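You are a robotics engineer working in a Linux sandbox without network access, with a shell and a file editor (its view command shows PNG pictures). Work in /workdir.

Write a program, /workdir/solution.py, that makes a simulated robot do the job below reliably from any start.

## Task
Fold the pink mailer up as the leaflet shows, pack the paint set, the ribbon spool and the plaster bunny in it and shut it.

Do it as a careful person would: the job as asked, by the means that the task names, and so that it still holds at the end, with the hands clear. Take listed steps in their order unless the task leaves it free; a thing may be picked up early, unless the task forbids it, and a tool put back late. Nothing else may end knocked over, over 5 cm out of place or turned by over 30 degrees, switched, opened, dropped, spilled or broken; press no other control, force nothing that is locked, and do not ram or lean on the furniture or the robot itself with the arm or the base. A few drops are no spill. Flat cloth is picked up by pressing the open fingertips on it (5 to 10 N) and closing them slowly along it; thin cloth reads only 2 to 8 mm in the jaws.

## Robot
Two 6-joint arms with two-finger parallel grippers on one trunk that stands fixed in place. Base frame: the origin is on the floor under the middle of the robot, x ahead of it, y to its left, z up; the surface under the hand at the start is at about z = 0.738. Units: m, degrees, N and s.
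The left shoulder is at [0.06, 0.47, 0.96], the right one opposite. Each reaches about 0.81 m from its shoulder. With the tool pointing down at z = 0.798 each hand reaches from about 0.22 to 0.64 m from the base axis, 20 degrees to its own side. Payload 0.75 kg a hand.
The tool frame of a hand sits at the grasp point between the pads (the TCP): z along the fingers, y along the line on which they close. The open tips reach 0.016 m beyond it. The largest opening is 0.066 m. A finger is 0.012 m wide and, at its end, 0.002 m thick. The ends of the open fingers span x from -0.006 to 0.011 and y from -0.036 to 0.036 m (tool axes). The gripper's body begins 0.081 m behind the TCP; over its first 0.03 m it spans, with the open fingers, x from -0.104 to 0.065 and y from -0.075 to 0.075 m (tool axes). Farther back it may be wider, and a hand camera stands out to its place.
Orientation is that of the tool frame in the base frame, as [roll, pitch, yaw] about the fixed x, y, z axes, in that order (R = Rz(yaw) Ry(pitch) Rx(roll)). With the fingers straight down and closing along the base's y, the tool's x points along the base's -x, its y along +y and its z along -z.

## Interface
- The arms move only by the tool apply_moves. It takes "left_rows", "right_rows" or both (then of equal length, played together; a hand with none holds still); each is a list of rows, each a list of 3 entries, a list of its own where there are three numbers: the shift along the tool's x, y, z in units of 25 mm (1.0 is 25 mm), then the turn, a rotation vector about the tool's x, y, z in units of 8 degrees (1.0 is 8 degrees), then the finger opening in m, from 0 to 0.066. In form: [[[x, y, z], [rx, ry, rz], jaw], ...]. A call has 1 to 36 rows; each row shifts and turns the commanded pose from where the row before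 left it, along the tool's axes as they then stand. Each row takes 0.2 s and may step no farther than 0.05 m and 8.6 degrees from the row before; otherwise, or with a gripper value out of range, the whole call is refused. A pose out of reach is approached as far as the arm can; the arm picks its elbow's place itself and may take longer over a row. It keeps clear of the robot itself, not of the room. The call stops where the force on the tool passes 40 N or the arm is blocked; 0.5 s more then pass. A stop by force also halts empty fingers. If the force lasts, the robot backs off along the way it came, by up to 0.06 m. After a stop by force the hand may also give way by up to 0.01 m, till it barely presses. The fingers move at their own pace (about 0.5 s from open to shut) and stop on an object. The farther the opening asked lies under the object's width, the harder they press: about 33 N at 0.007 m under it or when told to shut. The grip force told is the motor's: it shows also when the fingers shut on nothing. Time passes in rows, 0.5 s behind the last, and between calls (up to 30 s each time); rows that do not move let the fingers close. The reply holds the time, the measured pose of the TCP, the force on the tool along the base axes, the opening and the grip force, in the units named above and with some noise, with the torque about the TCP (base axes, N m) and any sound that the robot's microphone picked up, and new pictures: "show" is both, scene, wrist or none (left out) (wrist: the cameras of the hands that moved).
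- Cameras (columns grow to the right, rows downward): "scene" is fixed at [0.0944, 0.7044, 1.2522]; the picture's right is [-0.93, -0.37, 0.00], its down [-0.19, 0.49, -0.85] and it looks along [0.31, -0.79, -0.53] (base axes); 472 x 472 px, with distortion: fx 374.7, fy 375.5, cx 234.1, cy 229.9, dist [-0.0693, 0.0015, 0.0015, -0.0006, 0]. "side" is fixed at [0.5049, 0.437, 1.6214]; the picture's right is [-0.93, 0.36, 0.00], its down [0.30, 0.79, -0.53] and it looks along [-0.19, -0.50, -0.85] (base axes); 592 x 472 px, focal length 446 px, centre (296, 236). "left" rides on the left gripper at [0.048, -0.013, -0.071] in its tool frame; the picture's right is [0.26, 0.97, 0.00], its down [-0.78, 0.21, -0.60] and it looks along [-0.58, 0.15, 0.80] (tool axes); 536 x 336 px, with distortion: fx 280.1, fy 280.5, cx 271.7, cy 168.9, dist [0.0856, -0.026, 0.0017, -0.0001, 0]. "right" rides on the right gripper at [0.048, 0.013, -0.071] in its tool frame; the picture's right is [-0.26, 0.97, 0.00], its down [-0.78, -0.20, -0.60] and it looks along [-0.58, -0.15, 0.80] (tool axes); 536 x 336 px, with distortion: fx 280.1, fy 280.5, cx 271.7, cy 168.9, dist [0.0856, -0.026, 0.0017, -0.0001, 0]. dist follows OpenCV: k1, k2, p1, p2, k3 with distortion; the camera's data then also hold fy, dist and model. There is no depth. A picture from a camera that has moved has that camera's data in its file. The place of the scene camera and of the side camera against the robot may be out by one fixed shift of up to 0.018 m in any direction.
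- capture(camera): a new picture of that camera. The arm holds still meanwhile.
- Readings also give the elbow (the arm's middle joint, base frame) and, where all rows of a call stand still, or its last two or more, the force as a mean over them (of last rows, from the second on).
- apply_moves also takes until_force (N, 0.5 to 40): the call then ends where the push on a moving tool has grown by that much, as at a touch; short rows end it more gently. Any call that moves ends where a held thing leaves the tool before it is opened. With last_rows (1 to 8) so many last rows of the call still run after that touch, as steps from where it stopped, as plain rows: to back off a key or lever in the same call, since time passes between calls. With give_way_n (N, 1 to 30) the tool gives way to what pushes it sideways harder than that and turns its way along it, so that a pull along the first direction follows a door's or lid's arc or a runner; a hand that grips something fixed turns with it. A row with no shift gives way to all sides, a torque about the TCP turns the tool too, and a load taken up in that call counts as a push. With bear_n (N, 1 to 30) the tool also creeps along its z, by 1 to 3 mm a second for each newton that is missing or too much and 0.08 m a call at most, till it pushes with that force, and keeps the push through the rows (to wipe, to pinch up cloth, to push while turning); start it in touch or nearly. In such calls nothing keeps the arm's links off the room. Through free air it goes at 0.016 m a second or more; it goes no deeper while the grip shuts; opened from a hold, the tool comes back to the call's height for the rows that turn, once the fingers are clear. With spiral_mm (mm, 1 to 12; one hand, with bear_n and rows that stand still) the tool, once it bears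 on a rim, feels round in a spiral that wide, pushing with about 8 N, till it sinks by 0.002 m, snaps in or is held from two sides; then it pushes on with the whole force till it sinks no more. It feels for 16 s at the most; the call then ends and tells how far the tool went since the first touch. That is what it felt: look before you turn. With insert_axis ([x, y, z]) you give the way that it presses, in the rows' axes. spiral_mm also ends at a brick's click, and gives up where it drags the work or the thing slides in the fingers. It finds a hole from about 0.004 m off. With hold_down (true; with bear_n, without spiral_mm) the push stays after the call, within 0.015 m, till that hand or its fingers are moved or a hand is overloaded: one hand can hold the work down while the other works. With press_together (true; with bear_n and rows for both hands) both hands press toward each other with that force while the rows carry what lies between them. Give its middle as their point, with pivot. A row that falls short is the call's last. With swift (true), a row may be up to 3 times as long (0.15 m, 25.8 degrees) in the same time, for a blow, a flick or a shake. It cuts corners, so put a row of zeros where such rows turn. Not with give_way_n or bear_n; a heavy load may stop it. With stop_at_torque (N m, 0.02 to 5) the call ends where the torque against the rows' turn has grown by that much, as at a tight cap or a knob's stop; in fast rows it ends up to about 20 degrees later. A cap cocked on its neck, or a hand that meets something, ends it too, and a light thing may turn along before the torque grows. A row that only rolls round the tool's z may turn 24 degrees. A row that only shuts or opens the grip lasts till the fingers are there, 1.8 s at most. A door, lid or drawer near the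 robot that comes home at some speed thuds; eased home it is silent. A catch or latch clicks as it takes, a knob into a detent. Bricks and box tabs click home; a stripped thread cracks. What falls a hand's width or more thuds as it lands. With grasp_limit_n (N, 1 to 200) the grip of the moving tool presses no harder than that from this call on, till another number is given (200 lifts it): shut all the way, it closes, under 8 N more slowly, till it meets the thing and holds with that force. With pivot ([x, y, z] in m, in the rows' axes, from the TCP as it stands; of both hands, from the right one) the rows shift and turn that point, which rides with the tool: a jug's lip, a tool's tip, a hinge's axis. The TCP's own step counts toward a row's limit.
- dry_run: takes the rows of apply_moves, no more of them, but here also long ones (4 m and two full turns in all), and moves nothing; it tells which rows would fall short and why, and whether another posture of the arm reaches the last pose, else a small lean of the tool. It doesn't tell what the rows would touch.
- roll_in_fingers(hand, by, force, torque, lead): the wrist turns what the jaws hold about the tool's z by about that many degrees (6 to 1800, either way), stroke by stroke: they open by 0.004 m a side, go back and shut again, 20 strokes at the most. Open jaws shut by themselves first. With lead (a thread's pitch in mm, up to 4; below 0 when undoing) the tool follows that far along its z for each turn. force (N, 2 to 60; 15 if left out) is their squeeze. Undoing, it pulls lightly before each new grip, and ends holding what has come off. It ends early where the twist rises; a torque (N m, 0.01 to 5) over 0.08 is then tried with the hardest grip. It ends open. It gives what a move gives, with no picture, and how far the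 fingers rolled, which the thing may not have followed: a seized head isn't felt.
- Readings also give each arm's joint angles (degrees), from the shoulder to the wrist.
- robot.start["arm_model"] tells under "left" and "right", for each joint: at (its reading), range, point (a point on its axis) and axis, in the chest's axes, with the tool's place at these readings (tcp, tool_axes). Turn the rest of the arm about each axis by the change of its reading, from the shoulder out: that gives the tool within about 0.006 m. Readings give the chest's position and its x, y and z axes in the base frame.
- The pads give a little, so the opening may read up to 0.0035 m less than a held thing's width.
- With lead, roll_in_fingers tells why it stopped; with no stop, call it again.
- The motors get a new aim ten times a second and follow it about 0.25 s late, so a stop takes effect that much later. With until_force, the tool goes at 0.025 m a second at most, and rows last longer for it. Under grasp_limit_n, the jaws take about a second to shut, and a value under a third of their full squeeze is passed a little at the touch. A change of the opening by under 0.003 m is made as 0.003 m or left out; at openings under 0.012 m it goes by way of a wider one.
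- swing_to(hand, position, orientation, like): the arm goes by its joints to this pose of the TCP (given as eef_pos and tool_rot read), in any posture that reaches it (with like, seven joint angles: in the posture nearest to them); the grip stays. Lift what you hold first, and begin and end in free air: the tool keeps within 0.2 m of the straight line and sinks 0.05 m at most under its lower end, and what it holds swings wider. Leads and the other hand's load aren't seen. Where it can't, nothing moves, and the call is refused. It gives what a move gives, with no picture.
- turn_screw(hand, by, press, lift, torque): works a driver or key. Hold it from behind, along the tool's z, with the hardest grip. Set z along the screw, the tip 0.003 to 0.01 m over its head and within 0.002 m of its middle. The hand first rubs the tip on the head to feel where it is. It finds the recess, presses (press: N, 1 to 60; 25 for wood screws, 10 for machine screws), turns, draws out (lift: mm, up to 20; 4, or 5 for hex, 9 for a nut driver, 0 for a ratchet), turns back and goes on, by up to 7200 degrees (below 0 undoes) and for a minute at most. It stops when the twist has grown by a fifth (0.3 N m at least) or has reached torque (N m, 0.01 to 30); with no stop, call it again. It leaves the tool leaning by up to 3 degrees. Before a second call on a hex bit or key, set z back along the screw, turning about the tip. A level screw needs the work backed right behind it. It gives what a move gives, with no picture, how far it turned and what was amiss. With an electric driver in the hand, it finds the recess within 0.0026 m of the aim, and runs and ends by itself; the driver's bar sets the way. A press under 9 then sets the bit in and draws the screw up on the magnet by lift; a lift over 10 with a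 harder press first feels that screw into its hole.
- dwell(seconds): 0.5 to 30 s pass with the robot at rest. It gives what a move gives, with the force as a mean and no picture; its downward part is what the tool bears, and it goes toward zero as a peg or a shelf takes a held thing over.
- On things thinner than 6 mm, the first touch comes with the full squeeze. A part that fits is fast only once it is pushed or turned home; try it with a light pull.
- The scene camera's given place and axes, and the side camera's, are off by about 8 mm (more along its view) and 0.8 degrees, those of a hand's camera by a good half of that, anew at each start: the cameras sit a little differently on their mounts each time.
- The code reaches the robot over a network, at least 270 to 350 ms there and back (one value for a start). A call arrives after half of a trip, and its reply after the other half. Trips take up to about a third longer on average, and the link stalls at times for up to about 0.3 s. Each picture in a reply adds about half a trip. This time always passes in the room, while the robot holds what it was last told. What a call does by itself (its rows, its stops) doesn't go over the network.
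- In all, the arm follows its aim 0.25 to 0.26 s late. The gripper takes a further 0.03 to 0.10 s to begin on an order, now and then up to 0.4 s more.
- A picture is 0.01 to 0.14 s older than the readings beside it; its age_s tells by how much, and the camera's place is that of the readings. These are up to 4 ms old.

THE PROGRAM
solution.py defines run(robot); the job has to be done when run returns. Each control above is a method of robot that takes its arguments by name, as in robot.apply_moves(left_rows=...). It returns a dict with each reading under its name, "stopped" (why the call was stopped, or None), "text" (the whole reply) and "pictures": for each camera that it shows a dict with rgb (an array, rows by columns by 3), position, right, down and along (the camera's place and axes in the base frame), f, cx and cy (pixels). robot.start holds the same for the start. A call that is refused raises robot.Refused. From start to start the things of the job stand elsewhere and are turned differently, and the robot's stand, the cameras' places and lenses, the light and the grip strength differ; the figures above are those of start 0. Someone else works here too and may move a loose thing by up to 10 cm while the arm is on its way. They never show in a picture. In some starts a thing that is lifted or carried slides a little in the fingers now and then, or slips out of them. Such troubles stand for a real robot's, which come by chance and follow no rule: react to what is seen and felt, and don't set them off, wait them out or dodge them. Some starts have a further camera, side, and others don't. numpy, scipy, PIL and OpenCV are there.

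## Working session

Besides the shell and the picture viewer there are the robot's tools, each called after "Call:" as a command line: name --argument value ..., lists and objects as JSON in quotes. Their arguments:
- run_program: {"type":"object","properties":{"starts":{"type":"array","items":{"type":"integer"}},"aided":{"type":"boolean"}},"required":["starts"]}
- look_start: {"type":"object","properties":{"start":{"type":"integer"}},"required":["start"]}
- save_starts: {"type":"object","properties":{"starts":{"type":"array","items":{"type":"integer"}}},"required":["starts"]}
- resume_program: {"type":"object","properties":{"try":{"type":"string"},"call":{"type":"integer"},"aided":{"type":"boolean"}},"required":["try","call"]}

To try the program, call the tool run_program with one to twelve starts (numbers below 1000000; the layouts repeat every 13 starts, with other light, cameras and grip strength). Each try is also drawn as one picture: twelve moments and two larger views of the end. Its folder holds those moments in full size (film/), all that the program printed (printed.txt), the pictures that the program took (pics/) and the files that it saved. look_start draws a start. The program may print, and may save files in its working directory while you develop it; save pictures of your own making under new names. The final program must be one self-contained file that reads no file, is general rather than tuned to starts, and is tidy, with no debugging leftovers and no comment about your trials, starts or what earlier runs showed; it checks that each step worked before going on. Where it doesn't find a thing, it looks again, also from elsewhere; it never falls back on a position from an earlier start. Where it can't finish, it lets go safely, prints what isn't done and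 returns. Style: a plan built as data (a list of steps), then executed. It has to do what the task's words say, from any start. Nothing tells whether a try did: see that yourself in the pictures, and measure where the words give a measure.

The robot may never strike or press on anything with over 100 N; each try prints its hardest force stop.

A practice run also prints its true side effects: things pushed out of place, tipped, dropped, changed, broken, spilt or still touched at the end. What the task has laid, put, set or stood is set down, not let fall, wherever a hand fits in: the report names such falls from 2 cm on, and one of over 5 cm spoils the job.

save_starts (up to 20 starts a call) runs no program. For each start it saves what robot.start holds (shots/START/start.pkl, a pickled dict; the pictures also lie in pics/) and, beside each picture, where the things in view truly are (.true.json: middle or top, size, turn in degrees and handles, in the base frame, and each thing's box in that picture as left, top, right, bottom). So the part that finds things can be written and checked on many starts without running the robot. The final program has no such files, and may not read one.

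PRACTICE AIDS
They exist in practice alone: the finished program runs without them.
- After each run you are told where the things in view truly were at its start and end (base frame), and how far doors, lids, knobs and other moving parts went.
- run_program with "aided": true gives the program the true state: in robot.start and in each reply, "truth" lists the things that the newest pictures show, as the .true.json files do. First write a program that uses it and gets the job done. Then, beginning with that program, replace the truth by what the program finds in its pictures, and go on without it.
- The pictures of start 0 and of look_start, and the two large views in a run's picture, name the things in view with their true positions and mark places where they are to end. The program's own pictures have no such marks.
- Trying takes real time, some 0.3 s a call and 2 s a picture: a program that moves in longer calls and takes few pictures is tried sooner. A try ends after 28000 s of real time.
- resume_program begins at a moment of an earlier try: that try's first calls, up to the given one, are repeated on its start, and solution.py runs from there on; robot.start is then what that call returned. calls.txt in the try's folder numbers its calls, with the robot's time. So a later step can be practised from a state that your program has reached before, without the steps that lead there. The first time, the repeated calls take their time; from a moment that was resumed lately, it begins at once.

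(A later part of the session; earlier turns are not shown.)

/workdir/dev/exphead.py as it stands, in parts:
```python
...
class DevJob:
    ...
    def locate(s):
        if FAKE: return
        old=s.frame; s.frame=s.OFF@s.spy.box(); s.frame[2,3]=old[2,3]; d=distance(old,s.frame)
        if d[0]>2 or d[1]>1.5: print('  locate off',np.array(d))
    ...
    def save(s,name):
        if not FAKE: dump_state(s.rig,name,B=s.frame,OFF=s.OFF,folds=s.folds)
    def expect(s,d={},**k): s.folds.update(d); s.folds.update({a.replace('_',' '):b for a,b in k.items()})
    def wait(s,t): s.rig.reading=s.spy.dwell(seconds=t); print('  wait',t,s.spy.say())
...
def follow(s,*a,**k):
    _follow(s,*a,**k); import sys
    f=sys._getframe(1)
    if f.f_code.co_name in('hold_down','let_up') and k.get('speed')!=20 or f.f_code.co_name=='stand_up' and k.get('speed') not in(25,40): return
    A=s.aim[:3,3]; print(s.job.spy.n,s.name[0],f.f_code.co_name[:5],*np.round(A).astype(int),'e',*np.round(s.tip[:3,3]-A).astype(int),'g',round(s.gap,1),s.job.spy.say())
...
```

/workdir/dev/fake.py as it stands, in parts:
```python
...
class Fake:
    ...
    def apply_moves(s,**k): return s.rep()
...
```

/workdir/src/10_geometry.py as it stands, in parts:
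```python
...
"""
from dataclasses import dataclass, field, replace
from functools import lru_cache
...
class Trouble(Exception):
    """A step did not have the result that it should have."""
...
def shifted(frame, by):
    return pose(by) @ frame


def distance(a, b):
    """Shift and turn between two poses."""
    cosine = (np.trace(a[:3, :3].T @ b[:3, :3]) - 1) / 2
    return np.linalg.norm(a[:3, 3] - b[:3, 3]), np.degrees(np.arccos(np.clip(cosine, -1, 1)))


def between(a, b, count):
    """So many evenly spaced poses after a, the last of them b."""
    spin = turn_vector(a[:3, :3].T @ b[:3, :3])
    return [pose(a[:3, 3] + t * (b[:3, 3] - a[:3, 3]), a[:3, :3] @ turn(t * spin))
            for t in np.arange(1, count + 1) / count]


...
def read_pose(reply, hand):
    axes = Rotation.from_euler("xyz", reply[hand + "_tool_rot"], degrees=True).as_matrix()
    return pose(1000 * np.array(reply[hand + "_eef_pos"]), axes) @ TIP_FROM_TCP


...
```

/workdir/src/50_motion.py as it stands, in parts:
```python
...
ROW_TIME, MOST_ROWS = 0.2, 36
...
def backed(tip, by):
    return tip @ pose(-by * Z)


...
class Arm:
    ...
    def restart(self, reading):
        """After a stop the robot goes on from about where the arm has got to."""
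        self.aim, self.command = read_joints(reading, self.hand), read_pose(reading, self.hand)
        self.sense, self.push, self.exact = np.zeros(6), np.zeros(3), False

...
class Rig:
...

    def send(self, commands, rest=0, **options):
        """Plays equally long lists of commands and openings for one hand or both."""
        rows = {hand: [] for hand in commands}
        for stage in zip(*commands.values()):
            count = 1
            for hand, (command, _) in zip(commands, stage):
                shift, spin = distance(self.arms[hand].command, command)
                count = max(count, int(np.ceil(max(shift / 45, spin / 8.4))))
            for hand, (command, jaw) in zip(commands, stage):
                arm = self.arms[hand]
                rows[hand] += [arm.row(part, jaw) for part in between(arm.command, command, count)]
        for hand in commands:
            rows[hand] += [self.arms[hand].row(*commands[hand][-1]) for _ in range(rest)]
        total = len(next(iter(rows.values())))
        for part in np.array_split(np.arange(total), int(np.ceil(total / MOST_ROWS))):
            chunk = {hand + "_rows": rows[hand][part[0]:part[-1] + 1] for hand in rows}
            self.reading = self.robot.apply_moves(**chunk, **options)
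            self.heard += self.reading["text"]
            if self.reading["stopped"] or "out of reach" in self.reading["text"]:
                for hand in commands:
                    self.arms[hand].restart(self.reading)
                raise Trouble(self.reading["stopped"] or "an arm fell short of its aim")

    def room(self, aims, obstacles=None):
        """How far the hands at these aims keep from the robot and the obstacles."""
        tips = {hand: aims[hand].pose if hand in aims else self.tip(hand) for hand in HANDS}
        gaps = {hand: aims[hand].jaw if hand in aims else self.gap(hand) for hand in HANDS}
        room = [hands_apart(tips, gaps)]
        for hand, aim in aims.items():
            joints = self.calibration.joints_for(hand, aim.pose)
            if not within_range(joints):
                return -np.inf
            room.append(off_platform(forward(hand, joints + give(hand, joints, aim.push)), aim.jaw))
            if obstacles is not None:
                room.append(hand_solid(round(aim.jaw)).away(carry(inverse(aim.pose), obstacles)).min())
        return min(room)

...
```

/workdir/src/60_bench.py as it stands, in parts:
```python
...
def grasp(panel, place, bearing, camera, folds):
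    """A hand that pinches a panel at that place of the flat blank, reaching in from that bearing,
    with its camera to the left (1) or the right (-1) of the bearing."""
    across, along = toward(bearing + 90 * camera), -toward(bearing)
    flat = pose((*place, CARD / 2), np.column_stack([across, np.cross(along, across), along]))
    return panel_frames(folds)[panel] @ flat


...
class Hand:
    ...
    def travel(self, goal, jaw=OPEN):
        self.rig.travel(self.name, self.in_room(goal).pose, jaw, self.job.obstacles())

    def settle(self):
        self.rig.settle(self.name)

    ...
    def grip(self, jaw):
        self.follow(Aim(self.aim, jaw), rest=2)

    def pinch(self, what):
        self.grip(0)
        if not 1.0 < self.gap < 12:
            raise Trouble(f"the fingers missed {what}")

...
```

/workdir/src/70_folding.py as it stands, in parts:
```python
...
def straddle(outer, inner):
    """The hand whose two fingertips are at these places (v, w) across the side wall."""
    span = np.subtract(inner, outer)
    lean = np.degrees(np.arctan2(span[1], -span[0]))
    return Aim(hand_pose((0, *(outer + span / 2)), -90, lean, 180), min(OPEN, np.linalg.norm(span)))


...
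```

```bash
cd /workdir && cat src/20_pictures.py src/40_calibration.py dev/exp1.py dev/fake.py dev/vis0.py
```

```text
# ---------------------------------------------------------------- pictures

class Picture:
    """One picture with its lens, the place told for its camera and what its colours say."""

    def __init__(self, name, data, reading):
        self.name, self.rgb = name, np.asarray(data["rgb"])
        self.size = np.array(self.rgb.shape[1::-1])
        self.focal = np.array([data["f"], data.get("fy", data["f"])])
        self.centre = np.array([data["cx"], data["cy"]])
        self.dist = np.array(data.get("dist", np.zeros(5)), float)
        left, _, right = np.linalg.svd(np.column_stack([data["right"], data["down"], data["along"]]))
        self.told = pose(1000 * np.asarray(data["position"]), left @ right)
        self.camera = self.told
        self.joints = {hand: read_joints(reading, hand) for hand in HANDS}
        self.gaps = {hand: 1000 * reading[hand + "_finger_gap"] for hand in HANDS}
        self.mount = inverse(read_pose(reading, name)) @ self.told if name in HANDS else None
        self.smooth = cv2.GaussianBlur(self.rgb.astype(np.float32), (0, 0), 0.8)
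        self.light = self.smooth.max(2)
        self.pinkness = self.smooth @ np.float32([1, -2, 1])
        self.dark = self.light < 0.33 * np.percentile(self.light, 90)
        self.pink = (self.pinkness > 0.16 * (self.light + 10)) & ~self.dark
        solid = cv2.morphologyEx(self.dark.astype(np.uint8), cv2.MORPH_OPEN, np.ones((7, 7)))
        self.hidden = cv2.dilate(solid, np.ones((11, 11))) > 0

    def project(self, points, camera=None):
        """Pixels of points; those far out of view land far outside the picture."""
        local = carry(inverse(self.camera if camera is None else camera), points)
        depth = np.maximum(local[..., 2], np.hypot(local[..., 0], local[..., 1]) / 1.7 + 1e-6)
        x, y = local[..., 0] / depth, local[..., 1] / depth
        k1, k2, p1, p2, k3 = self.dist
        r = x * x + y * y
        gain = 1 + r * (k1 + r * (k2 + r * k3))
        bent = np.stack([x * gain + 2 * p1 * x * y + p2 * (r + 2 * x * x),
                         y * gain + 2 * p2 * x * y + p1 * (r + 2 * y * y)], -1)
        return bent * self.focal + self.centre

    def rays(self, pixels):
        lens = np.array([[self.focal[0], 0, self.centre[0]], [0, self.focal[1], self.centre[1]], [0, 0, 1]])
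        flat = cv2.undistortPoints(np.array(pixels, float).reshape(-1, 1, 2), lens, self.dist)[:, 0]
        return unit(np.c_[flat, np.ones(len(flat))]) @ self.camera[:3, :3].T

    def on_level(self, pixels, height):
        rays = self.rays(pixels)
        return self.camera[:3, 3] + rays * ((height - self.camera[2, 3]) / rays[:, 2:])

    def shows(self, pixels, rim=6):
        return np.all((pixels > rim) & (pixels < self.size - 1 - rim), -1)


def sample(image, pixels):
    return ndimage.map_coordinates(np.asarray(image, np.float32), [pixels[..., 1], pixels[..., 0]],
                                   order=1, mode="nearest")


def mask_edge(mask, skip):
    """Pixels on the edge of a mask and their outward normals."""
    rows, columns = np.nonzero(mask & ~ndimage.binary_erosion(mask, border_value=1) & ~skip)
    down, right = np.gradient(cv2.GaussianBlur(mask.astype(np.float32), (0, 0), 2))
    return np.c_[columns, rows].astype(float), -unit(np.c_[right[rows, columns], down[rows, columns]])


def edge_offsets(image, pixels, normals):
    """How far along each normal the image steps down, and by how much it does."""
    profile = sample(image, pixels[:, None] + normals[:, None] * np.linspace(-4, 4, 17)[:, None])
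    high, low = profile[:, :3].mean(1), profile[:, -3:].mean(1)
    share = np.clip((profile - low[:, None]) / np.maximum(high - low, 1e-3)[:, None], 0, 1)
    return (share.mean(1) - 0.5) * 8.5, high - low


def fit(misfit, start, spread, middle=0.0, rounds=30):
    """Robust least squares, with a normal prior of that spread about the middle."""
    def residuals(x):
        r = misfit(x)
        return np.r_[np.sign(r) * np.sqrt(np.log1p(r * r)), (x - middle) / spread]

    start = np.asarray(start, float)
    found = optimize.least_squares(lambda d: residuals(start + d), 0 * start, x_scale=spread,
                                   max_nfev=rounds, ftol=1e-5)
    return start + found.x


def nudge(six, depth):
    """A small shift and turn of a camera about the point that far ahead of it."""
    return pose(six[:3]) @ turn_about(depth * Z, six[3:])


# ---------------------------------------------------------------- calibration on the flat blank

HALF_OUTLINE = np.array([
    (-117.5, 0), (-118.8, 5), (-122.5, 8.7), (-127.5, 10), (-127.5, 91), (-125.5, 91.5), (-124, 120),
    (-110, 145), (-66, 145), (-62, 141), (-60.3, 141), (-60.3, 163.7), (-55.5, 163.7), (-53, 237.2),
    (-40, 237.2), (-39, 238.5), (-23, 238.5), (-22, 237.2), (22, 237.2), (23, 238.5), (39, 238.5),
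    (40, 237.2), (53, 237.2), (55.5, 163.7), (60.3, 163.7), (60.3, 141), (62, 141), (66, 145),
    (110, 145), (124, 120), (125.5, 91.5), (128, 91), (128, 84), (130.7, 84), (133.7, 97), (140.2, 110),
    (150.2, 122), (165, 134.2), (178.5, 142.3), (214, 142.3), (234, 84), (242, 83), (242, 78.2),
    (286, 77.5), (293, 76), (299, 71.7), (303, 66), (304.5, 59), (304.5, 0)])
OUTLINE = np.vstack([HALF_OUTLINE, HALF_OUTLINE[-2:0:-1] * (1, -1)])
TABLE_ROUGHLY = 739.0


def outline_points(spacing=3.0):
    """Points along the upper edge of the flat blank, and the edge's direction at each."""
    points, directions = [], []
    for a, b in zip(OUTLINE, np.roll(OUTLINE, -1, 0)):
        length = np.linalg.norm(b - a)
        if length > 6:
            for t in np.linspace(2, length - 2, int(length / spacing)):
                points.append([*(a + unit(b - a) * t), CARD])
                directions.append([*unit(b - a), 0])
    return np.array(points), np.array(directions)


EDGE_POINTS, EDGE_DIRECTIONS = outline_points()


def search_blank(picture, table, cell=5.0):
    """The flat blank's rough pose, and the share of it that the picture confirms."""
    xs, ys = np.arange(-250, 1050, cell), np.arange(-750, 750, cell)
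    pixels = picture.project(np.stack([*np.meshgrid(xs, ys), np.full((len(ys), len(xs)), table + CARD)], -1))
    seen = picture.shows(pixels, 0) * (1 - sample(picture.dark, pixels))
    evidence = (seen * (2 * sample(picture.pink, pixels) - 1)).astype(np.float32)
    radius, best = int(345 / cell), (-np.inf, None)
    for yaw in range(-180, 180, 3):
        shape = np.zeros((2 * radius + 1,) * 2, np.float32)
        corners = OUTLINE @ turn(yaw * Z)[:2, :2].T / cell + radius
        cv2.fillPoly(shape, [np.round(corners * 16).astype(np.int32)], 1.0, shift=4)
        _, score, _, (i, j) = cv2.minMaxLoc(cv2.matchTemplate(evidence, shape / shape.sum(), cv2.TM_CCORR))
        if score > best[0]:
            best = score, level_pose(xs[i + radius], ys[j + radius], table, yaw)
    return best


@dataclass
class EdgeMatch:
    """Points of the blank's outline and where a picture shows them."""
    picture: Picture
    points: np.ndarray
    pixels: np.ndarray
    normals: np.ndarray

    def misfit(self, blank, camera):
        return ((self.picture.project(carry(blank, self.points), camera) - self.pixels) * self.normals).sum(1)


def match_blank(picture, blank, widths=(20, 14, 10, 7, 5, 3, 2)):
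    """Pulls the outline onto the pink edges of a picture; None if it does not fit them."""
    edge, outward = mask_edge(picture.pink, picture.hidden)
    if len(edge) < 100:
        return None
    spread, six = np.array([10, 10, 10, 3, 3, 3.0]), np.zeros(6)

    def drawn():
        camera = picture.camera @ nudge(six, 90)
        pixels = picture.project(carry(blank, EDGE_POINTS), camera)
        along = unit(picture.project(carry(blank, EDGE_POINTS + 0.1 * EDGE_DIRECTIONS), camera) - pixels)
        return pixels, along[:, ::-1] * (1, -1)

    def refit(match, width):
        return fit(lambda x: match.misfit(blank, picture.camera @ nudge(x, 90)) / width, six, spread, rounds=8)

    for width in widths:
        pixels, normals = drawn()
        gap, nearest = cKDTree(np.c_[pixels, 2 * width * normals]).query(np.c_[edge, 2 * width * outward][::2])
        near = gap < 4 * width
        six = refit(EdgeMatch(picture, EDGE_POINTS[nearest[near]], edge[::2][near], normals[nearest[near]]), width / 2)
    for _ in range(3):
        pixels, normals = drawn()
        offset, step = edge_offsets(picture.pinkness, pixels, normals)
        clear = picture.shows(pixels) & (sample(picture.hidden, pixels) < 0.1)
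        good = clear & (step > 0.5 * np.median(picture.pinkness[picture.pink]))
        if good.sum() < max(60, 0.5 * clear.sum()):
            return None
        match = EdgeMatch(picture, EDGE_POINTS[good], (pixels + normals * offset[:, None])[good], normals[good])
        six = refit(match, 0.7)
    return match if np.median(np.abs(match.misfit(blank, picture.camera @ nudge(six, 90)))) < 0.5 else None


def finger_end(side, gap):
    """Corners of the last 30 mm of a finger, in the hand's frame."""
    return np.array([(x, side * (gap / 2 + y), z) for xs, ys, z in
                     (((-5, 5), (0, 1.5), 0), ((-14.9, 11.4), (2.55, 13.6), -30)) for x in xs for y in ys])


def outside_by(corners, pixels):
    """Signed distance of pixels from the convex hull of the corners."""
    hull = corners[cv2.convexHull(corners.astype(np.float32), returnPoints=False)[:, 0]]
    normals = unit(np.roll(hull, -1, 0) - hull)[:, ::-1] * (1, -1)
    return ((pixels[:, None] - hull) * normals).sum(2).max(1)


class FingerMatch:
    """The edges of a hand's own fingertips, which stay put in all pictures of its camera."""

    def __init__(self, pictures):
        self.picture = first = pictures[0]
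        self.ends = [finger_end(side, first.gaps[first.name]) for side in (1, -1)]
        red = np.percentile([picture.smooth[..., 0] for picture in pictures], 60, axis=0)
        black = red < 0.6 * np.percentile(red, 80)
        labels = ndimage.label(black)[0]
        edge, outward = mask_edge(black & np.isin(labels, labels[-1]), np.zeros_like(black))
        edge += outward * edge_offsets(-red, edge, outward)[0][:, None]
        self.edges, self.six = [], np.zeros(6)
        tips = [first.project(end[:4].mean(0), first.mount) for end in self.ends]
        for end, tip in zip(self.ends, tips):
            near = edge[np.linalg.norm(edge - tip, axis=1) < 75]
            if len(near) < 30:
                raise Trouble(f"the {first.name} camera does not show the fingertips")
            ahead = near @ unit(tip - first.project(end[4:].mean(0), first.mount))
            self.edges.append(edge[np.linalg.norm(edge - near[ahead.argmax()], axis=1) < 55])
        for width in (20, 5, 1):
            self.six = fit(lambda x: self.misfit(x) / width, self.six, np.array([5, 5, 5, 0.1, 0.1, 0.1]))

    def misfit(self, six):
        mount = self.picture.mount @ nudge(six, 90)
        return np.concatenate([outside_by(self.picture.project(end, mount), edge)
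                               for end, edge in zip(self.ends, self.edges)])


class Calibration:
    """How the joints and the cameras truly differ from their readings."""

    SPREAD = {"blank": [50, 50, 8, 20], "scene": [9, 9, 12, 0.7, 0.7, 0.7], "side": [9, 9, 12, 0.7, 0.7, 0.7],
              "left": [4, 4, 4, 0.35, 0.35, 0.35], "right": [4, 4, 4, 0.35, 0.35, 0.35],
              "left joints": [1, 1, 1, 2, 2, 2], "right joints": [1, 1, 1, 2, 2, 2]}

    def __init__(self):
        self.values = {name: np.zeros(len(spread)) for name, spread in self.SPREAD.items()}
        self.matches, self.fingers = [], {}

    @property
    def blank(self):
        return level_pose(*self.values["blank"])

    def true_pose(self, hand, joints):
        return forward(hand, joints + self.values[hand + " joints"])

    def joints_for(self, hand, tip):
        joints = backward(hand, tip)
        return None if joints is None else joints - self.values[hand + " joints"]

    def camera(self, picture, values=None):
        values, name = values or self.values, picture.name
        if name not in HANDS:
            return picture.told @ nudge(values[name], 0)
        return forward(name, picture.joints[name] + values[name + " joints"]) @ picture.mount @ nudge(values[name], 90)

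    def errors(self):
        return np.array([np.median(np.abs(m.misfit(self.blank, self.camera(m.picture)))) for m in self.matches])

    def solve(self, widths=(10, 2)):
        cuts = np.cumsum([len(spread) for spread in self.SPREAD.values()])[:-1]
        spread = np.concatenate(list(self.SPREAD.values()))
        middle = np.zeros(len(spread))
        middle[:4] = *self.values["blank"][:2], TABLE_ROUGHLY, self.values["blank"][3]

        def misfit(x):
            values = dict(zip(self.SPREAD, np.split(x, cuts)))
            blank = level_pose(*values["blank"])
            return np.concatenate([m.misfit(blank, self.camera(m.picture, values))[::2] for m in self.matches]
                                  + [match.misfit(values[hand]) for hand, match in self.fingers.items()])

        for width in widths:
            found = fit(lambda x: misfit(x) / width, np.concatenate(list(self.values.values())), spread, middle, 12)
            self.values = dict(zip(self.SPREAD, np.split(found, cuts)))

VIEWS=[((0,200,230),-90,0,90),((70,110,150),0,10,130),((0,130,130),-130,25,60),((10,60,130),-60,15,180),((100,160,140),-150,20,20),((-10,170,120),-10,25,150),((40,190,150),150,12,80)]
def calibrate(rig):
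    C=rig.calibration
    home={h:[mirrored(h,hand_pose((330,300,980),0,0,120))] for h in HANDS}
    rig.move(home,speed=200)
    for h in HANDS: rig.anchor(h)
    P=[rig.look(n) for n in rig.fixed_cameras]
    found=[search_blank(p,TABLE_ROUGHLY) for p in P]
    B=max(found,key=lambda f:f[0])[1]; C.values['blank']=np.r_[B[:3,3],yaw_of(B)]
    for p,f in zip(P,found): C.matches.append(match_blank(p,f[1],(7,5,3,2)))
    for h in HANDS:
        ps=[]
        for v in VIEWS:
            T=shifted(mirrored(h,hand_pose(*v)),(320,0,739))
            if not rig.reaches(h,T): print('skip',h,v); continue
            rig.move({h:[T]},speed=150,rest=1); e=(rig.tip(h)-rig.aim(h))[:3,3]; rig.settle([h],tries=0)
            p=rig.look(h); ps.append(p); M=match_blank(p,C.blank if len(ps)>1 else search_blank(p,TABLE_ROUGHLY)[1]); print(h,v,e,M and len(M.points))
            if M: C.matches.append(M); C.solve()
        C.fingers[h]=FingerMatch(ps); C.values[h]=C.fingers[h].six; C.solve()
        rig.move({h:home[h]},speed=200)
    print(C.errors(),C.values)
def run(robot):
    rig=make_rig(robot); spy=rig.robot
    try:
        calibrate(rig); dump_state(rig,'cal')
        print(os.getcwd(),os.path.exists('/workdir/NOTES.md'))
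        B=rig.calibration.blank
        def go(h,*a,settle=False,**k):
            T=B@hand_pose(*a); rig.move({h:[T]},**k); e0=(inverse(B)@rig.tip(h))[:3,3]; n=spy.n
            if settle: rig.settle([h])
            print(spy.n,h,a[0],e0,(inverse(B)@rig.tip(h))[:3,3] if spy.n>n else '',rig.reading[h+'_contact_force'],spy.say())
        o=(90,10,-90)
        go('right',(0,-50,40),*o,jaw=50,settle=True); go('right',(0,-50,10),*o,settle=True,speed=50); go('right',(0,-50,-7),*o,speed=30)
        o=(-110,25,180)
        go('left',(0,252,40),*o,jaw=0,settle=True); go('left',(0,252,8),*o,settle=True,speed=50); go('left',(0,252,-2),*o,speed=30)
        for v in (244,239,236,233): go('left',(0,v,-1),*o,speed=30)
        for v,w in ((232,3),(231,8),(228,14),(222,20),(205,20),(180,15),(150,15)): go('left',(0,v,w),*o,speed=30)
        rig.look('scene')
        for a in (30,45,60,30,10): go('left',(0,93+60*cos(a),60*sin(a)),*o,speed=50)
        go('left',(0,260,10),*o,speed=50); spy.dwell(seconds=20); print(spy.say())
    except Exception: traceback.print_exc(file=__import__('sys').stdout)
    pickle.dump(spy.log,open('log.pkl','wb')); print('\n'*3000)
"""dry run of solution.py against a kinematic stand-in: reach and clearance only"""
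import sys,pickle,os,io,contextlib; sys.path[:0]=['/workdir','/workdir/dev']
import solution as S, numpy as np
from scipy.spatial.transform import Rotation
st=pickle.load(open('/workdir/runs/'+S.STATE,'rb'))
class Fake:
    class Refused(Exception): pass
    def __init__(s): s.start=dict(st['reading'],pictures={})
    def rep(s):
        r=dict(s.start,text='',stopped=None,truth=[])
        for h,a in S.rig.arms.items():
            T=S.forward(h,a.aim)@S.inverse(S.TIP_FROM_TCP)
            r[h+'_eef_pos']=T[:3,3]/1000; r[h+'_tool_rot']=Rotation.from_matrix(T[:3,:3]).as_euler('xyz',degrees=True); r[h+'_joint angles']=np.insert(a.aim,2,0); r[h+'_finger_gap']=max(a.jaw,2)/1000
        return r
    def apply_moves(s,**k): return s.rep()
    dwell=swing_to=apply_moves
S.FAKE=True; S.Rig.look=lambda s,n:None
from design import clr
LAST=[0]
def v2(s,ways):
    import traceback; fr=[f for f in traceback.extract_stack() if f.filename.endswith('solution.py')]
    tips={k:s.tip(k) for k in S.HANDS}; g={k:s.gap(k) for k in S.HANDS}; worst={}; n=len(next(iter(ways.values()))); stop=False
    def note(k,v,i,lim):
        if v<lim and v<worst.get(k,(1e9,))[0]: worst[k]=(v,i)
    for i,stage in enumerate(zip(*ways.values())):
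        for h,a in zip(ways,stage):
            q=s.calibration.joints_for(h,a.pose); tips[h],g[h]=a.pose,a.jaw
            if q is None: note(h[0]+':FAR',0,i,1); stop=True; continue
            m=np.minimum(q-S.JOINT_RANGE[:,0],S.JOINT_RANGE[:,1]-q); note(f'{h[0]}:J{m.argmin()+1}',m.min(),i,2); note(h[0]+':q3',q[2],i,42)
            note(h[0]+':platform',S.off_platform(S.forward(h,q+S.give(h,q,a.push)),a.jaw),i,10)
        note('hands',S.hands_apart(tips,g),i,9)
        for h in list(ways)[:1]:
            for k,v in clr(S.inverse(S.job.frame)@tips[h],g[h],S.job.folds).items():
                if (not k.endswith('.f') or os.environ.get('F')) and 'slide_to' not in fr[2].line: note(h[0]+':'+k,v,i,3)
    key={k:round(v/3) for k,(v,i) in worst.items()}; new=key!=LAST[0]; LAST[0]=key
    if worst and new: print('VET',fr[2].line[:48],'|',' '.join(f'{k}={v:.0f}@{i}' for k,(v,i) in worst.items()),f'/{n}',file=sys.stderr)
    if stop: raise S.Trouble('far')
S.Rig.vet=v2
os.chdir('/workdir/tmp'); b=io.StringIO()
with contextlib.redirect_stdout(b): S.run(Fake())
t=b.getvalue().strip(); print('calls',S.spy.n-st['n'], t[-400:] if 'Error' in t[-300:] or 'Trouble' in t[-300:] else 'ok')
import numpy as np, cv2, pickle, json, glob
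def project(cam,P):
    d=np.asarray(P,float)-cam['position']
    z=d@cam['along']; x=d@cam['right']/z; y=d@cam['down']/z
    if 'dist' in cam:
        k1,k2,p1,p2,k3=cam['dist']; r2=x*x+y*y; k=1+k1*r2+k2*r2*r2+k3*r2**3
        x,y=x*k+2*p1*x*y+p2*(r2+2*x*x), y*k+p1*(r2+2*y*y)+2*p2*x*y
    return np.stack([cam['f']*x+cam['cx'],cam.get('fy',cam['f'])*y+cam['cy']],-1)
def truth(s):
    T={}
    for f in glob.glob(f'shots/{s}/pics/*.true.json'):
        for t in json.load(open(f))['things']: T[t['name']]=t
    return T
def mframe(m):
    a=np.radians(m['yaw']+90); return np.array(m['centre']),np.array([[np.cos(a),-np.sin(a),0],[np.sin(a),np.cos(a),0],[0,0,1]])
def rectify(cam,c,R,k=2):
    u=np.arange(330*k,-150*k,-1)/k/1000; v=np.arange(260*k,-260*k,-1)/k/1000
    U,V=np.meshgrid(u,v,indexing='ij'); P=c+np.stack([U,V,0*U+0.0015],-1)@R.T
    m=project(cam,P).astype(np.float32)
    return cv2.remap(cam['rgb'],m[...,0],m[...,1],cv2.INTER_CUBIC)
```

```bash
cd /workdir && ls runs | tail -20; for d in 039_start9 040_start9 041_start9; do echo $d; grep -v '^$' runs/$d/printed.txt | cut -c1-200; done; python3 -c "
import json
for t in json.load(open('shots/9/pics/'+[f for f in __import__('os').listdir('shots/9/pics') if 'scene' in f and 'true' in f][0])): print(t)
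" | cut -c1-600
```

```text
022_start9
023_start9
024_start9
025_start9
026_start9
027_start9
028_start9
029_start9
030_start9
031_start9
032_start9
033_start9
034_start9
035_start9
036_start9
037_start9
038_start9
039_start9
040_start9
041_start9
039_start9
205 l body 0 87 77 e 4 8 0 g 66.2 @384,0,1 BW79 FW88 LBE87 LFE88 LIW58 LLW-12 LOW65 LWT-11 L-62 RBE87 RFE86 RLW-13 TF-1
206 l body 0 77 78 e 4 3 -1 g 46.4 LBE89 LFE89 LIW1 LOW86 LWT-3
207 l body 0 80 72 e 4 3 0 g 35.2 LIW0 LOW87 LWT-4
208 l body 0 82 68 e 4 3 0 g 26.6 LIW3
209 l body 0 84 65 e 3 3 -1 g 23.7 LIW11 LOW86 LWT-1
210 l body 0 84 62 e 2 2 -2 g 23.4 LIW15 LOW87
211 l body 0 84 57 e 1 2 -1 g 23.7 
212 l body 0 86 52 e 1 0 3 g 19.8 LIW13 LOW89 LWT-3
213 l body 0 87 50 e 1 -1 5 g 15.4 LBE90 LFE90 LIW11 LOW90 LWT-4
214 l grip 0 88 50 e 5 3 5 g 1.9 @387,-2,0 FW87 LFE91 LIW10
215 l grip 0 88 50 e 4 3 5 g 14.1 LBE88 LFE89 LIW15 LOW85 LWT-1
216 l grip 0 88 50 e 5 4 5 g 8.6 LBE89 LIW14 LOW87 LWT-2
217 l body 0 90 46 e 5 0 8 g 9.0 LIW13 LOW88
[4.3, -3.8, 13.7] 2.0
218 l body 0 90 42 e 5 0 12 g 9.6 LIW15 LWT-3
[-3.2, 4.4, 26.1] 3.3
219 l body 0 90 38 e 6 -2 16 g 9.9 LIW16 LOW89 LWT-6
[-11.1, 11.0, 33.5] 3.5
220 l body 6 88 54 e 0 0 0 g 9.0 LBE90 LFE90 LIW13 LOW90 LWT-5
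221 l grip 6 88 54 e 0 0 0 g 30.1 LBE87 LFE88 LIW15 LOW80 LWT-1
  wait 1 
040_start9
205 l body 0 97 70 e 1 3 0 g 45.1 @383,1,2 BW79 FW88 LBE89 LFE89 LIW60 LLW-12 LOW87 LWT6 L-62 RBE87 RFE86 RLW-13 TF-1
206 l body 0 78 67 e 3 2 -1 g 45.1 LBE90 LFE90 LIW77 LOW90 LWT10
207 l body 0 76 59 e 2 0 2 g 42.2 LIW96 LWT12
208 l body 0 77 50 e 1 -1 0 g 39.4 LIW115 LWT13
209 l body 0 81 38 e 3 -1 5 g 29.1 LIW129 LWT16
210 l body 0 86 31 e 3 -2 7 g 21.1 BW80 LIW125 LWT33
211 l body 0 90 29 e 3 -3 7 g 15.7 @383,0,2 LIW124 LWT43
== state sq at call 211
212 l grip 0 90 29 e 3 -1 7 g 11.8 LWT50
213 l body 0 90 29 e 3 -1 7 g 11.2 LIW123 LWT51
[3.5, -4.3, 8.6] 13.8
214 l body 0 90 26 e 3 -1 7 g 10.2 BW81 LWT54
[0.9, 0.2, 18.5] 11.6
215 l body 0 90 23 e 3 0 0 g 9.3 @383,1,2 LIW121 LWT58
[3.3, -3.8, 15.1] 8.6
216 l body 0 90 20 e -3 2 -12 g 9.0 @382,2,3 LIW120 LWT60
[3.9, -6.9, 7.5] 3.8
217 l grip 0 90 20 e -3 3 -12 g 8.3 @382,3,3 BW82
218 l body -3 93 8 e 0 0 0 g 8.3 
219 l grip -3 93 8 e 0 0 0 g 30.4 LIW117 LWT53
  wait 1 
041_start9
194 l stand 0 185 59 e 3 -3 1 g 54.7 @382,1,2 BW80 FW88 LBE87 LFE87 LIW39 LLW-12 LWT15 L-62 RBE87 RFE86 RLW-13 TF-1
196 l stand 0 165 42 e 1 3 -2 g 15.0 @383,0,2 LIW63 LOW5 LWT14
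197 l grip 0 165 42 e 1 3 -2 g 2.2 LIW70 LOW4 LWT16
== state up at call 197
198 l grip 0 165 42 e 0 4 -3 g 14.1 LIW65 LWT12
199 l body 0 169 15 e 1 2 -1 g 14.4 LIW64 LOW2
200 l grip 0 169 15 e 0 0 -1 g 1.9 @383,1,2 LIW72 LWT14
201 l body 0 166 18 e 0 1 -2 g 1.9 LIW83 LOW4
202 l body 0 165 20 e 1 1 -2 g 1.9 @383,0,2 LIW82 LOW7
203 l body 0 162 21 e 3 1 -4 g 1.9 @384,-1,1 FW89 LIW87 LOW6 LWT15
204 l body 0 159 22 e 5 3 -5 g 2.2 @385,-2,1 LIW91 LWT16
205 l body 0 155 21 e 6 5 -5 g 2.2 @385,-3,1 FW90 LIW96 LOW5 LWT17
206 l body 0 105 83 e 3 3 -4 g 1.9 @385,-2,1 FW89 LFE88 LIW45 LOW72 LWT6
207 l body 0 141 64 e 2 0 -1 g 1.9 @385,-2,2 LIW59 LOW45
208 l grip 0 141 64 e 2 0 -2 g 30.1 @385,-1,2 BW79 FW88 LIW55 LOW37
209 l body 0 116 134 e -1 -1 -4 g 30.1 LIW53 LOW36
== state side at call 209
211 l body 0 97 67 e 1 1 -1 g 43.2 LBE89 LFE89 LIW69 LOW88 LWT9
212 l body 0 78 66 e 2 2 0 g 43.2 LBE90 LFE90 LIW81 LOW90 LWT12
213 l body 0 76 58 e 1 0 0 g 40.3 LIW101 LWT15
214 l body 0 77 48 e 0 -1 0 g 37.1 LBE89 LFE89 LIW120 LOW89 LWT14
215 l body 0 81 36 e 1 -4 3 g 30.1 LBE90 LFE90 LIW128 LOW90 LWT18
216 l body 0 86 30 e 1 -5 8 g 22.7 LIW127 LWT29
217 l body 0 90 28 e 1 -6 9 g 16.6 BW80 LIW124 LWT41
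218 l grip 0 89 28 e 1 -4 9 g 12.2 LWT48
219 l body 1 86 37 e 0 0 0 g 10.9 LWT50
220 l grip 1 86 37 e 0 -2 1 g 49.6 LBE89 LFE89 LIW109 LOW88 LWT36
  wait 1 
time_s
things
```

```bash
cd /workdir && cat > dev/exp.py <<'E'
STATE='041_start9/state_up.pkl'
def body(job):
    job.locate(); hand=job.left
    def G(o,a,b,r=-5): return grasp("left inner wall",(0,169+r),90,1,{"left outer wall":o,"left wall top":a,"left inner wall":b})
    hand.follow(*[G(*x,37) for x in ((10,10,70),(30,5,55),(50,3,37),(70,0,20),(87,0,0))],rest=3)
    hand.grip(12); hand.follow(G(87,0,0)); hand.settle(); hand.pinch('x')
    for o,a in ((70,20),(50,42),(30,65),(12,88),(2,105),(1,114)):
        hand.follow(G(o,a,0),speed=30)
    hand.follow(hand.aim,rest=20)
    hand.follow(G(10,100,0),G(25,85,0),G(50,70,0),G(72,55,0),rest=10); hand.follow(G(55,60,0),G(40,62,0)); hand.grip(30)
    job.expect(left_outer_wall=38,left_wall_top=62,left_inner_wall=0)
    hand.follow(backed(hand.aim,90)); job.save('side')
    start = straddle((200, 44), (168, 76))
    hand.travel(start.pose,45)
    hand.follow(start, straddle((163, 42), (131, 74)), straddle((134, 50), (102, 82)), straddle((113, 52), (81, 82)))
    for inner in ((60,77),(56,62),(58,48),(66,36),(76,30),(83,28)):
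        hand.follow(straddle((96, min(54, inner[1])), inner), speed=20)
    hand.grip(0)
    hand.follow(hand.tip); hand.grip(50); job.wait(1)
E
./mk
```

```text
calls 27 okVET _follow(s,*a,**k); import sys | l:q3=40@8 /9
```

Call:
resume_program --try "041_start9" --call 197 --aided true

```text
start 9: the program ran to its end; ended at 511 s after 4 calls; force stops 1, the hardest at 40 N; side effects: kit box front is still touched; kit box left inner is still touched; picture: runs/042_start9/film.png
truly, at the start (base frame, m): pink mailer middle [0.335, -0.019, 0.742], turned -77.0 degrees; paint set middle [0.558, -0.388, 0.757], turned -171.0 degrees; pink mailer inside top [0.339, -0.018, 0.744], turned -77.0 degrees; ribbon spool middle [0.55, -0.318, 0.756], turned -174.0 degrees; plaster bunny middle [0.566, -0.468, 0.776], turned -84.0 degrees; pink mailer back wall middle [0.426, 0.001, 0.742], turned to -0.0 degrees (shut 90.0, open 0.0); pink mailer left outer wall middle [0.307, 0.106, 0.742], turned to -0.0 degrees (shut 90.0, open 0.0); pink mailer left back ear middle [0.4, 0.114, 0.742], turned to 0.0 degrees (shut 90.0, open 0.0); pink mailer front wall middle [0.244, -0.04, 0.742], turned to 0.0 degrees (shut 90.0, open 0.0); pink mailer left wall top middle [0.299, 0.143, 0.742], turned to 0.0 degrees (shut 90.0, open 0.0); pink mailer left front ear middle [0.22, 0.074, 0.742], turned to -0.0 degrees (shut 90.0, open 0.0); pink mailer right outer wall middle [0.363, -0.144, 0.742], turned to -0.0 degrees (shut 90.0, open 0.0); pink mailer right back ear middle [0.45, -0.113, 0.742], turned to 0.0 degrees (shut 90.0, open 0.0); pink mailer lid middle [0.516, 0.021, 0.742], turned to -0.0 degrees (shut 90.0, open 0.0); pink mailer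 left inner wall middle [0.291, 0.179, 0.742], turned to 0.0 degrees (shut 90.0, open 0.0); pink mailer right front ear middle [0.27, -0.153, 0.742], turned to -0.0 degrees (shut 90.0, open 0.0)
truly, at the end (base frame, m): pink mailer middle [0.384, 0.0, 0.742], turned -88.0 degrees; paint set middle [0.558, -0.388, 0.757], turned -171.0 degrees; pink mailer inside top [0.388, 0.0, 0.744], turned -88.0 degrees; ribbon spool middle [0.55, -0.318, 0.756], turned -174.0 degrees; plaster bunny middle [0.566, -0.468, 0.776], turned -84.0 degrees; pink mailer left inner wall middle [0.381, 0.104, 0.843], turned to 39.9 degrees (shut 90.0, open 0.0); pink mailer right front ear middle [0.352, -0.092, 0.777], turned to 86.3 degrees (shut 90.0, open 0.0); pink mailer left wall top middle [0.38, 0.12, 0.81], turned to 10.4 degrees (shut 90.0, open 0.0); pink mailer front wall middle [0.323, -0.002, 0.777], turned to 87.7 degrees (shut 90.0, open 0.0); pink mailer left outer wall middle [0.381, 0.106, 0.775], turned to 68.1 degrees (shut 90.0, open 0.0); pink mailer left back ear middle [0.42, 0.092, 0.78], turned to 87.0 degrees (shut 90.0, open 0.0); pink mailer left front ear middle [0.347, 0.09, 0.777], turned to 87.5 degrees (shut 90.0, open 0.0); pink mailer right back ear middle [0.425, -0.09, 0.78], turned to 87.4 degrees (shut 90.0, open 0.0); pink mailer right outer wall middle [0.387, -0.128, 0.743], turned to 0.2 degrees (shut 90.0, open 0.0); pink mailer left lid wing middle [0.508, 0.111, 0.824], turned to -11.8 degrees (shut 90.0, open 0.0); pink mailer back wall middle [0.449, 0.002, 0.777], turned to 80.1 degrees (shut 90.0, open 0.0)
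truly, parts that move: pink mailer back wall turns from 90 (shut) to 0 (open) degrees: -0 at the start, -0 to 80.2 on the way, 80.1 at the end; pink mailer left outer wall turns from 90 (shut) to 0 (open) degrees: -0 at the start, -0 to 84 on the way, 68.1 at the end; pink mailer left back ear turns from 90 (shut) to 0 (open) degrees: 0 at the start, 0 to 88.1 on the way, 87 at the end; pink mailer front wall turns from 90 (shut) to 0 (open) degrees: 0 at the start, 0 to 88.1 on the way, 87.7 at the end; pink mailer left wall top turns from 90 (shut) to 0 (open) degrees: 0 at the start, -0.6 to 15.8 on the way, 10.4 at the end; pink mailer left front ear turns from 90 (shut) to 0 (open) degrees: -0 at the start, -0 to 88.9 on the way, 87.5 at the end; pink mailer right outer wall turns from 90 (shut) to 0 (open) degrees: -0 at the start, -0 to 0.2 on the way, 0.2 at the end; pink mailer right back ear turns from 90 (shut) to 0 (open) degrees: 0 at the start, 0 to 87.4 on the way, 87.4 at the end
```

```bash
cd /workdir && ./out
```

```text
/workdir/runs/042_start9/
  locate off [2.2 1. ]
198 l body 0 99 114 e -2 4 -5 g 1.9 @384,0,2 BW80 FW88 LBE88 LFE89 LIW6 LLW-12 LOW84 LWT-1 L-62 RBE87 RFE86 RLW-13 TF-1
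199 l grip 0 99 114 e -2 5 -5 g 12.2 LBE87 LFE88 LIW26 LOW73 LWT5
200 l body 0 97 72 e 1 -2 28 g 18.9 LIW37 LOW69 LWT14
   ! 201 stops so far: 1, the hardest at 40 N
   ! 201 stopped in row 2 (left hand): the force on the tool passed its limit at 40 N (the readings are from after the stop); the commanded pose is now the measured one
elf.send({hand: [(arm.led(), arm.jaw)]}, rest=1)
    ~~~~~~~~~^^^^^^^^^^^^^^^^^^^^^^^^^^^^^^^^^^^^^^^^
  File "solution.py", line 670, in send
    raise Trouble(self.reading["stopped"] or "an arm fell short of its aim")
<run_path>.Trouble: stopped in row 2 (left hand): the force on the tool passed its limit at 40 N (the readings are from after the stop); the commanded pose is now the measured one
```

```bash
cd /workdir && python3 - <<'E'
s=open('dev/exp.py').read()
s=s.replace("    hand.follow(*[G(*x,37) for x in ((10,10,70),(30,5,55),(50,3,37),(70,0,20),(87,0,0))],rest=3)",
"    hand.grip(14); hand.follow(G(0,10,80,8)); hand.pinch('x')\n    hand.follow(*[G(*x,8) for x in ((10,10,70),(30,5,55),(50,3,37),(70,0,20),(87,0,0))],rest=3)")
open('dev/exp.py','w').write(s)
E
./mk
```

```text
calls 30 okVET _follow(s,*a,**k); import sys | l:q3=40@8 /9
```

Call:
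resume_program --try "041_start9" --call 197 --aided true

```text
start 9: the program ran to its end; ended at 559 s after 27 calls; force stops 0; side effects: kit box front is still touched; kit box left side is still touched; kit box left inner is still touched; picture: runs/043_start9/film.png
truly, at the start (base frame, m): pink mailer middle [0.335, -0.019, 0.742], turned -77.0 degrees; paint set middle [0.558, -0.388, 0.757], turned -171.0 degrees; pink mailer inside top [0.339, -0.018, 0.744], turned -77.0 degrees; ribbon spool middle [0.55, -0.318, 0.756], turned -174.0 degrees; plaster bunny middle [0.566, -0.468, 0.776], turned -84.0 degrees; pink mailer back wall middle [0.426, 0.001, 0.742], turned to -0.0 degrees (shut 90.0, open 0.0); pink mailer left outer wall middle [0.307, 0.106, 0.742], turned to -0.0 degrees (shut 90.0, open 0.0); pink mailer left back ear middle [0.4, 0.114, 0.742], turned to 0.0 degrees (shut 90.0, open 0.0); pink mailer front wall middle [0.244, -0.04, 0.742], turned to 0.0 degrees (shut 90.0, open 0.0); pink mailer left wall top middle [0.299, 0.143, 0.742], turned to 0.0 degrees (shut 90.0, open 0.0); pink mailer left front ear middle [0.22, 0.074, 0.742], turned to -0.0 degrees (shut 90.0, open 0.0); pink mailer right outer wall middle [0.363, -0.144, 0.742], turned to -0.0 degrees (shut 90.0, open 0.0); pink mailer right back ear middle [0.45, -0.113, 0.742], turned to 0.0 degrees (shut 90.0, open 0.0); pink mailer lid middle [0.516, 0.021, 0.742], turned to -0.0 degrees (shut 90.0, open 0.0); pink mailer left inner wall middle [0.291, 0.179, 0.742], turned to 0.0 degrees (shut 90.0, open 0.0); pink mailer right front ear middle [0.27, -0.153, 0.742], turned to -0.0 degrees (shut 90.0, open 0.0)
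truly, at the end (base frame, m): pink mailer middle [0.384, 0.0, 0.742], turned -89.0 degrees; paint set middle [0.558, -0.388, 0.757], turned -171.0 degrees; pink mailer inside top [0.388, 0.0, 0.744], turned -89.0 degrees; ribbon spool middle [0.55, -0.318, 0.756], turned -174.0 degrees; plaster bunny middle [0.566, -0.468, 0.776], turned -84.0 degrees; pink mailer left wall top middle [0.382, 0.09, 0.813], turned to 67.0 degrees (shut 90.0, open 0.0); pink mailer left inner wall middle [0.383, 0.069, 0.785], turned to 81.7 degrees (shut 90.0, open 0.0); pink mailer left outer wall middle [0.382, 0.093, 0.777], turned to 90.0 degrees (shut 90.0, open 0.0); pink mailer left back ear middle [0.421, 0.09, 0.78], turned to 92.6 degrees (shut 90.0, open 0.0); pink mailer left front ear middle [0.348, 0.089, 0.777], turned to 89.6 degrees (shut 90.0, open 0.0); pink mailer right front ear middle [0.352, -0.092, 0.777], turned to 86.3 degrees (shut 90.0, open 0.0); pink mailer front wall middle [0.324, -0.001, 0.777], turned to 87.6 degrees (shut 90.0, open 0.0); pink mailer back wall middle [0.449, 0.001, 0.777], turned to 80.4 degrees (shut 90.0, open 0.0); pink mailer right back ear middle [0.425, -0.09, 0.78], turned to 87.3 degrees (shut 90.0, open 0.0); pink mailer right outer wall middle [0.387, -0.128, 0.743], turned to 0.2 degrees (shut 90.0, open 0.0); pink mailer left lid wing middle [0.509, 0.11, 0.824], turned to -11.8 degrees (shut 90.0, open 0.0)
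truly, parts that move: pink mailer back wall turns from 90 (shut) to 0 (open) degrees: -0 at the start, -0 to 80.4 on the way, 80.4 at the end; pink mailer left outer wall turns from 90 (shut) to 0 (open) degrees: -0 at the start, -0 to 90.3 on the way, 90 at the end; pink mailer left back ear turns from 90 (shut) to 0 (open) degrees: 0 at the start, 0 to 94.9 on the way, 92.6 at the end; pink mailer front wall turns from 90 (shut) to 0 (open) degrees: 0 at the start, 0 to 87.9 on the way, 87.6 at the end; pink mailer left wall top turns from 90 (shut) to 0 (open) degrees: 0 at the start, -2.3 to 98.5 on the way, 67 at the end; pink mailer left front ear turns from 90 (shut) to 0 (open) degrees: -0 at the start, -0 to 90 on the way, 89.6 at the end; pink mailer right outer wall turns from 90 (shut) to 0 (open) degrees: -0 at the start, -0 to 0.2 on the way, 0.2 at the end; pink mailer right back ear turns from 90 (shut) to 0 (open) degrees: 0 at the start, 0 to 87.4 on the way, 87.3 at the end
```

```bash
cd /workdir && ./out
```

```text
/workdir/runs/043_start9/
  locate off [2.2 1. ]
198 l grip -4 167 42 e 0 4 -3 g 14.1 @383,0,2 BW80 FW88 LBE87 LFE87 LIW65 LLW-12 LOW4 LWT12 L-62 RBE87 RFE86 RLW-13 TF-1
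199 l body 0 169 11 e -1 4 -2 g 14.4 LIW64 LOW2
200 l grip 0 169 11 e 0 2 -2 g 1.9 @383,1,2 LIW72 LOW3 LWT15
201 l body 0 98 85 e 0 4 -7 g 1.9 LBE88 LFE89 LIW4 LOW85 LWT-1
202 l grip 0 98 85 e 0 5 -7 g 12.2 LBE87 LFE88 LIW18 LOW80 LWT3
203 l body 0 97 72 e 0 1 3 g 3.8 LBE89 LFE89 LIW8 LOW88 LWT-2
207 l grip 0 97 72 e 0 0 0 g 2.2 LIW5
208 l body 0 117 68 e -1 -2 1 g 2.2 LBE87 LFE88 LIW8 LOW74 LWT11
209 l body 0 138 56 e -1 -6 6 g 2.6 LIW13 LOW59 LWT24
210 l body 0 153 38 e 1 1 1 g 2.6 @384,1,2 LIW14 LOW32 LWT55
211 l body 0 160 18 e 1 2 1 g 2.6 LOW13 LWT78
212 l body 0 162 6 e 1 3 1 g 3.5 LIW30 LOW3 LWT82
213 l body 0 162 4 e 1 2 0 g 2.9 LIW24 LOW0 LWT98
214 l body 0 162 4 e 1 2 0 g 2.9 LIW23
215 l body 0 114 68 e 2 2 0 g 2.2 @384,0,1 LIW7 LOW70 LWT53
216 l body 0 146 48 e 2 0 2 g 2.2 LIW6 LOW41 LWT57
217 l grip 0 146 48 e 1 0 2 g 30.4 LIW18 LOW28 LWT56
218 l body 0 127 136 e -1 -3 0 g 30.4 
== state side at call 218
220 l body 0 97 67 e 1 0 0 g 45.4 LIW29 LOW70 LWT64
221 l body 0 78 66 e 1 1 0 g 42.6 LBE89 LFE89 LIW28 LOW89 LWT60
222 l body 0 76 58 e 1 0 0 g 40.0 LBE95 LFE90 LIW44 LOW90 LWT67
223 l body 0 77 48 e 2 -1 3 g 37.4 LIW59 LWT69
   ! 224 stopped in row 4 (left hand): the held thing left the tool; the commanded pose is now the measured one
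^^^^^^^^^^^^^^^^^^^^^^^^^^^^^^^
               for hand, way in ways.items()}, rest, **options)
               ^^^^^^^^^^^^^^^^^^^^^^^^^^^^^^^^^^^^^^^^^^^^^^^^
  File "solution.py", line 670, in send
    raise Trouble(self.reading["stopped"] or "an arm fell short of its aim")
<run_path>.Trouble: stopped in row 4 (left hand): the held thing left the tool; the commanded pose is now the measured one
```

```bash
cd /workdir && python3 - <<'E'
s=open('src/50_motion.py').read()
a=s.index("    def send(self, commands"); b=s.index("    def room(self")
s=s[:a]+'''    def send(self, commands, rest=0, carrying=False, **options):
        """Plays equally long lists of commands and openings for one hand or both.

        The robot stops whenever card slides off the fingers; unless something is carried, it is sent on.
        """
        arms = [self.arms[hand] for hand in commands]
        stages = list(zip(*commands.values()))
        stages += stages[-1:] * rest
        while stages:
            rows, begun = [[] for _ in arms], []
            for index, stage in enumerate(stages):
                steps = [distance(arm.command, command) for arm, (command, _) in zip(arms, stage)]
                count = int(np.ceil(max(1, *(max(shift / 45, spin / 8.4) for shift, spin in steps))))
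                if begun and len(begun) + count > MOST_ROWS:
                    break
                begun += [index] * count
                for arm, own, (command, jaw) in zip(arms, rows, stage):
                    own += [arm.row(part, jaw) for part in between(arm.command, command, count)]
            self.reading = self.robot.apply_moves(**{arm.hand + "_rows": own for arm, own in zip(arms, rows)}, **options)
            self.heard += self.reading["text"]
            stopped, done = self.reading["stopped"], begun[-1] + 1
            if stopped and "left the tool" in stopped and not carrying:
                row = re.search(r"row (\\d+)", stopped)
                done = begun[min(int(row[1]), len(begun)) - 1 if row else -1]
                for arm in arms:
                    arm.command, arm.exact = read_pose(self.reading, arm.hand), False
            elif stopped or "out of reach" in self.reading["text"]:
                for arm in arms:
                    arm.restart(self.reading)
                raise Trouble(stopped or "an arm fell short of its aim")
            stages = stages[done:]

'''+s[b:]
open('src/50_motion.py','w').write(s)
s=open('src/10_geometry.py').read()
s=s.replace("from dataclasses","import re\nfrom dataclasses")
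open('src/10_geometry.py','w').write(s)
E
cat > dev/exp.py <<'E'
STATE='043_start9/state_side.pkl'
def body(job):
    job.locate(); hand=job.left
    start = straddle((204, 36), (172, 68))
    hand.travel(start.pose,45)
    hand.follow(start, straddle((163, 38), (131, 74)), straddle((134, 50), (102, 84)), straddle((113, 52), (81, 84)))
    for inner in ((60,77),(56,62),(58,48),(66,36),(76,30),(83,28)):
        hand.follow(straddle((96, min(54, inner[1])), inner), speed=20)
    hand.grip(0); job.save('sq')
    for d in (3,3): hand.follow(shifted(hand.aim,-d*Z),speed=10); print(rig.reading['left_contact_force'],rig.reading['left_grasp_force'])
    hand.follow(hand.tip); hand.grip(50); job.wait(1)
E
./mk
```

```text
calls 14 okVET _follow(s,*a,**k); import sys | l:LIW.rail=3@1 /2
VET _follow(s,*a,**k); import sys | l:LIW.rail=-0@1 /2
```

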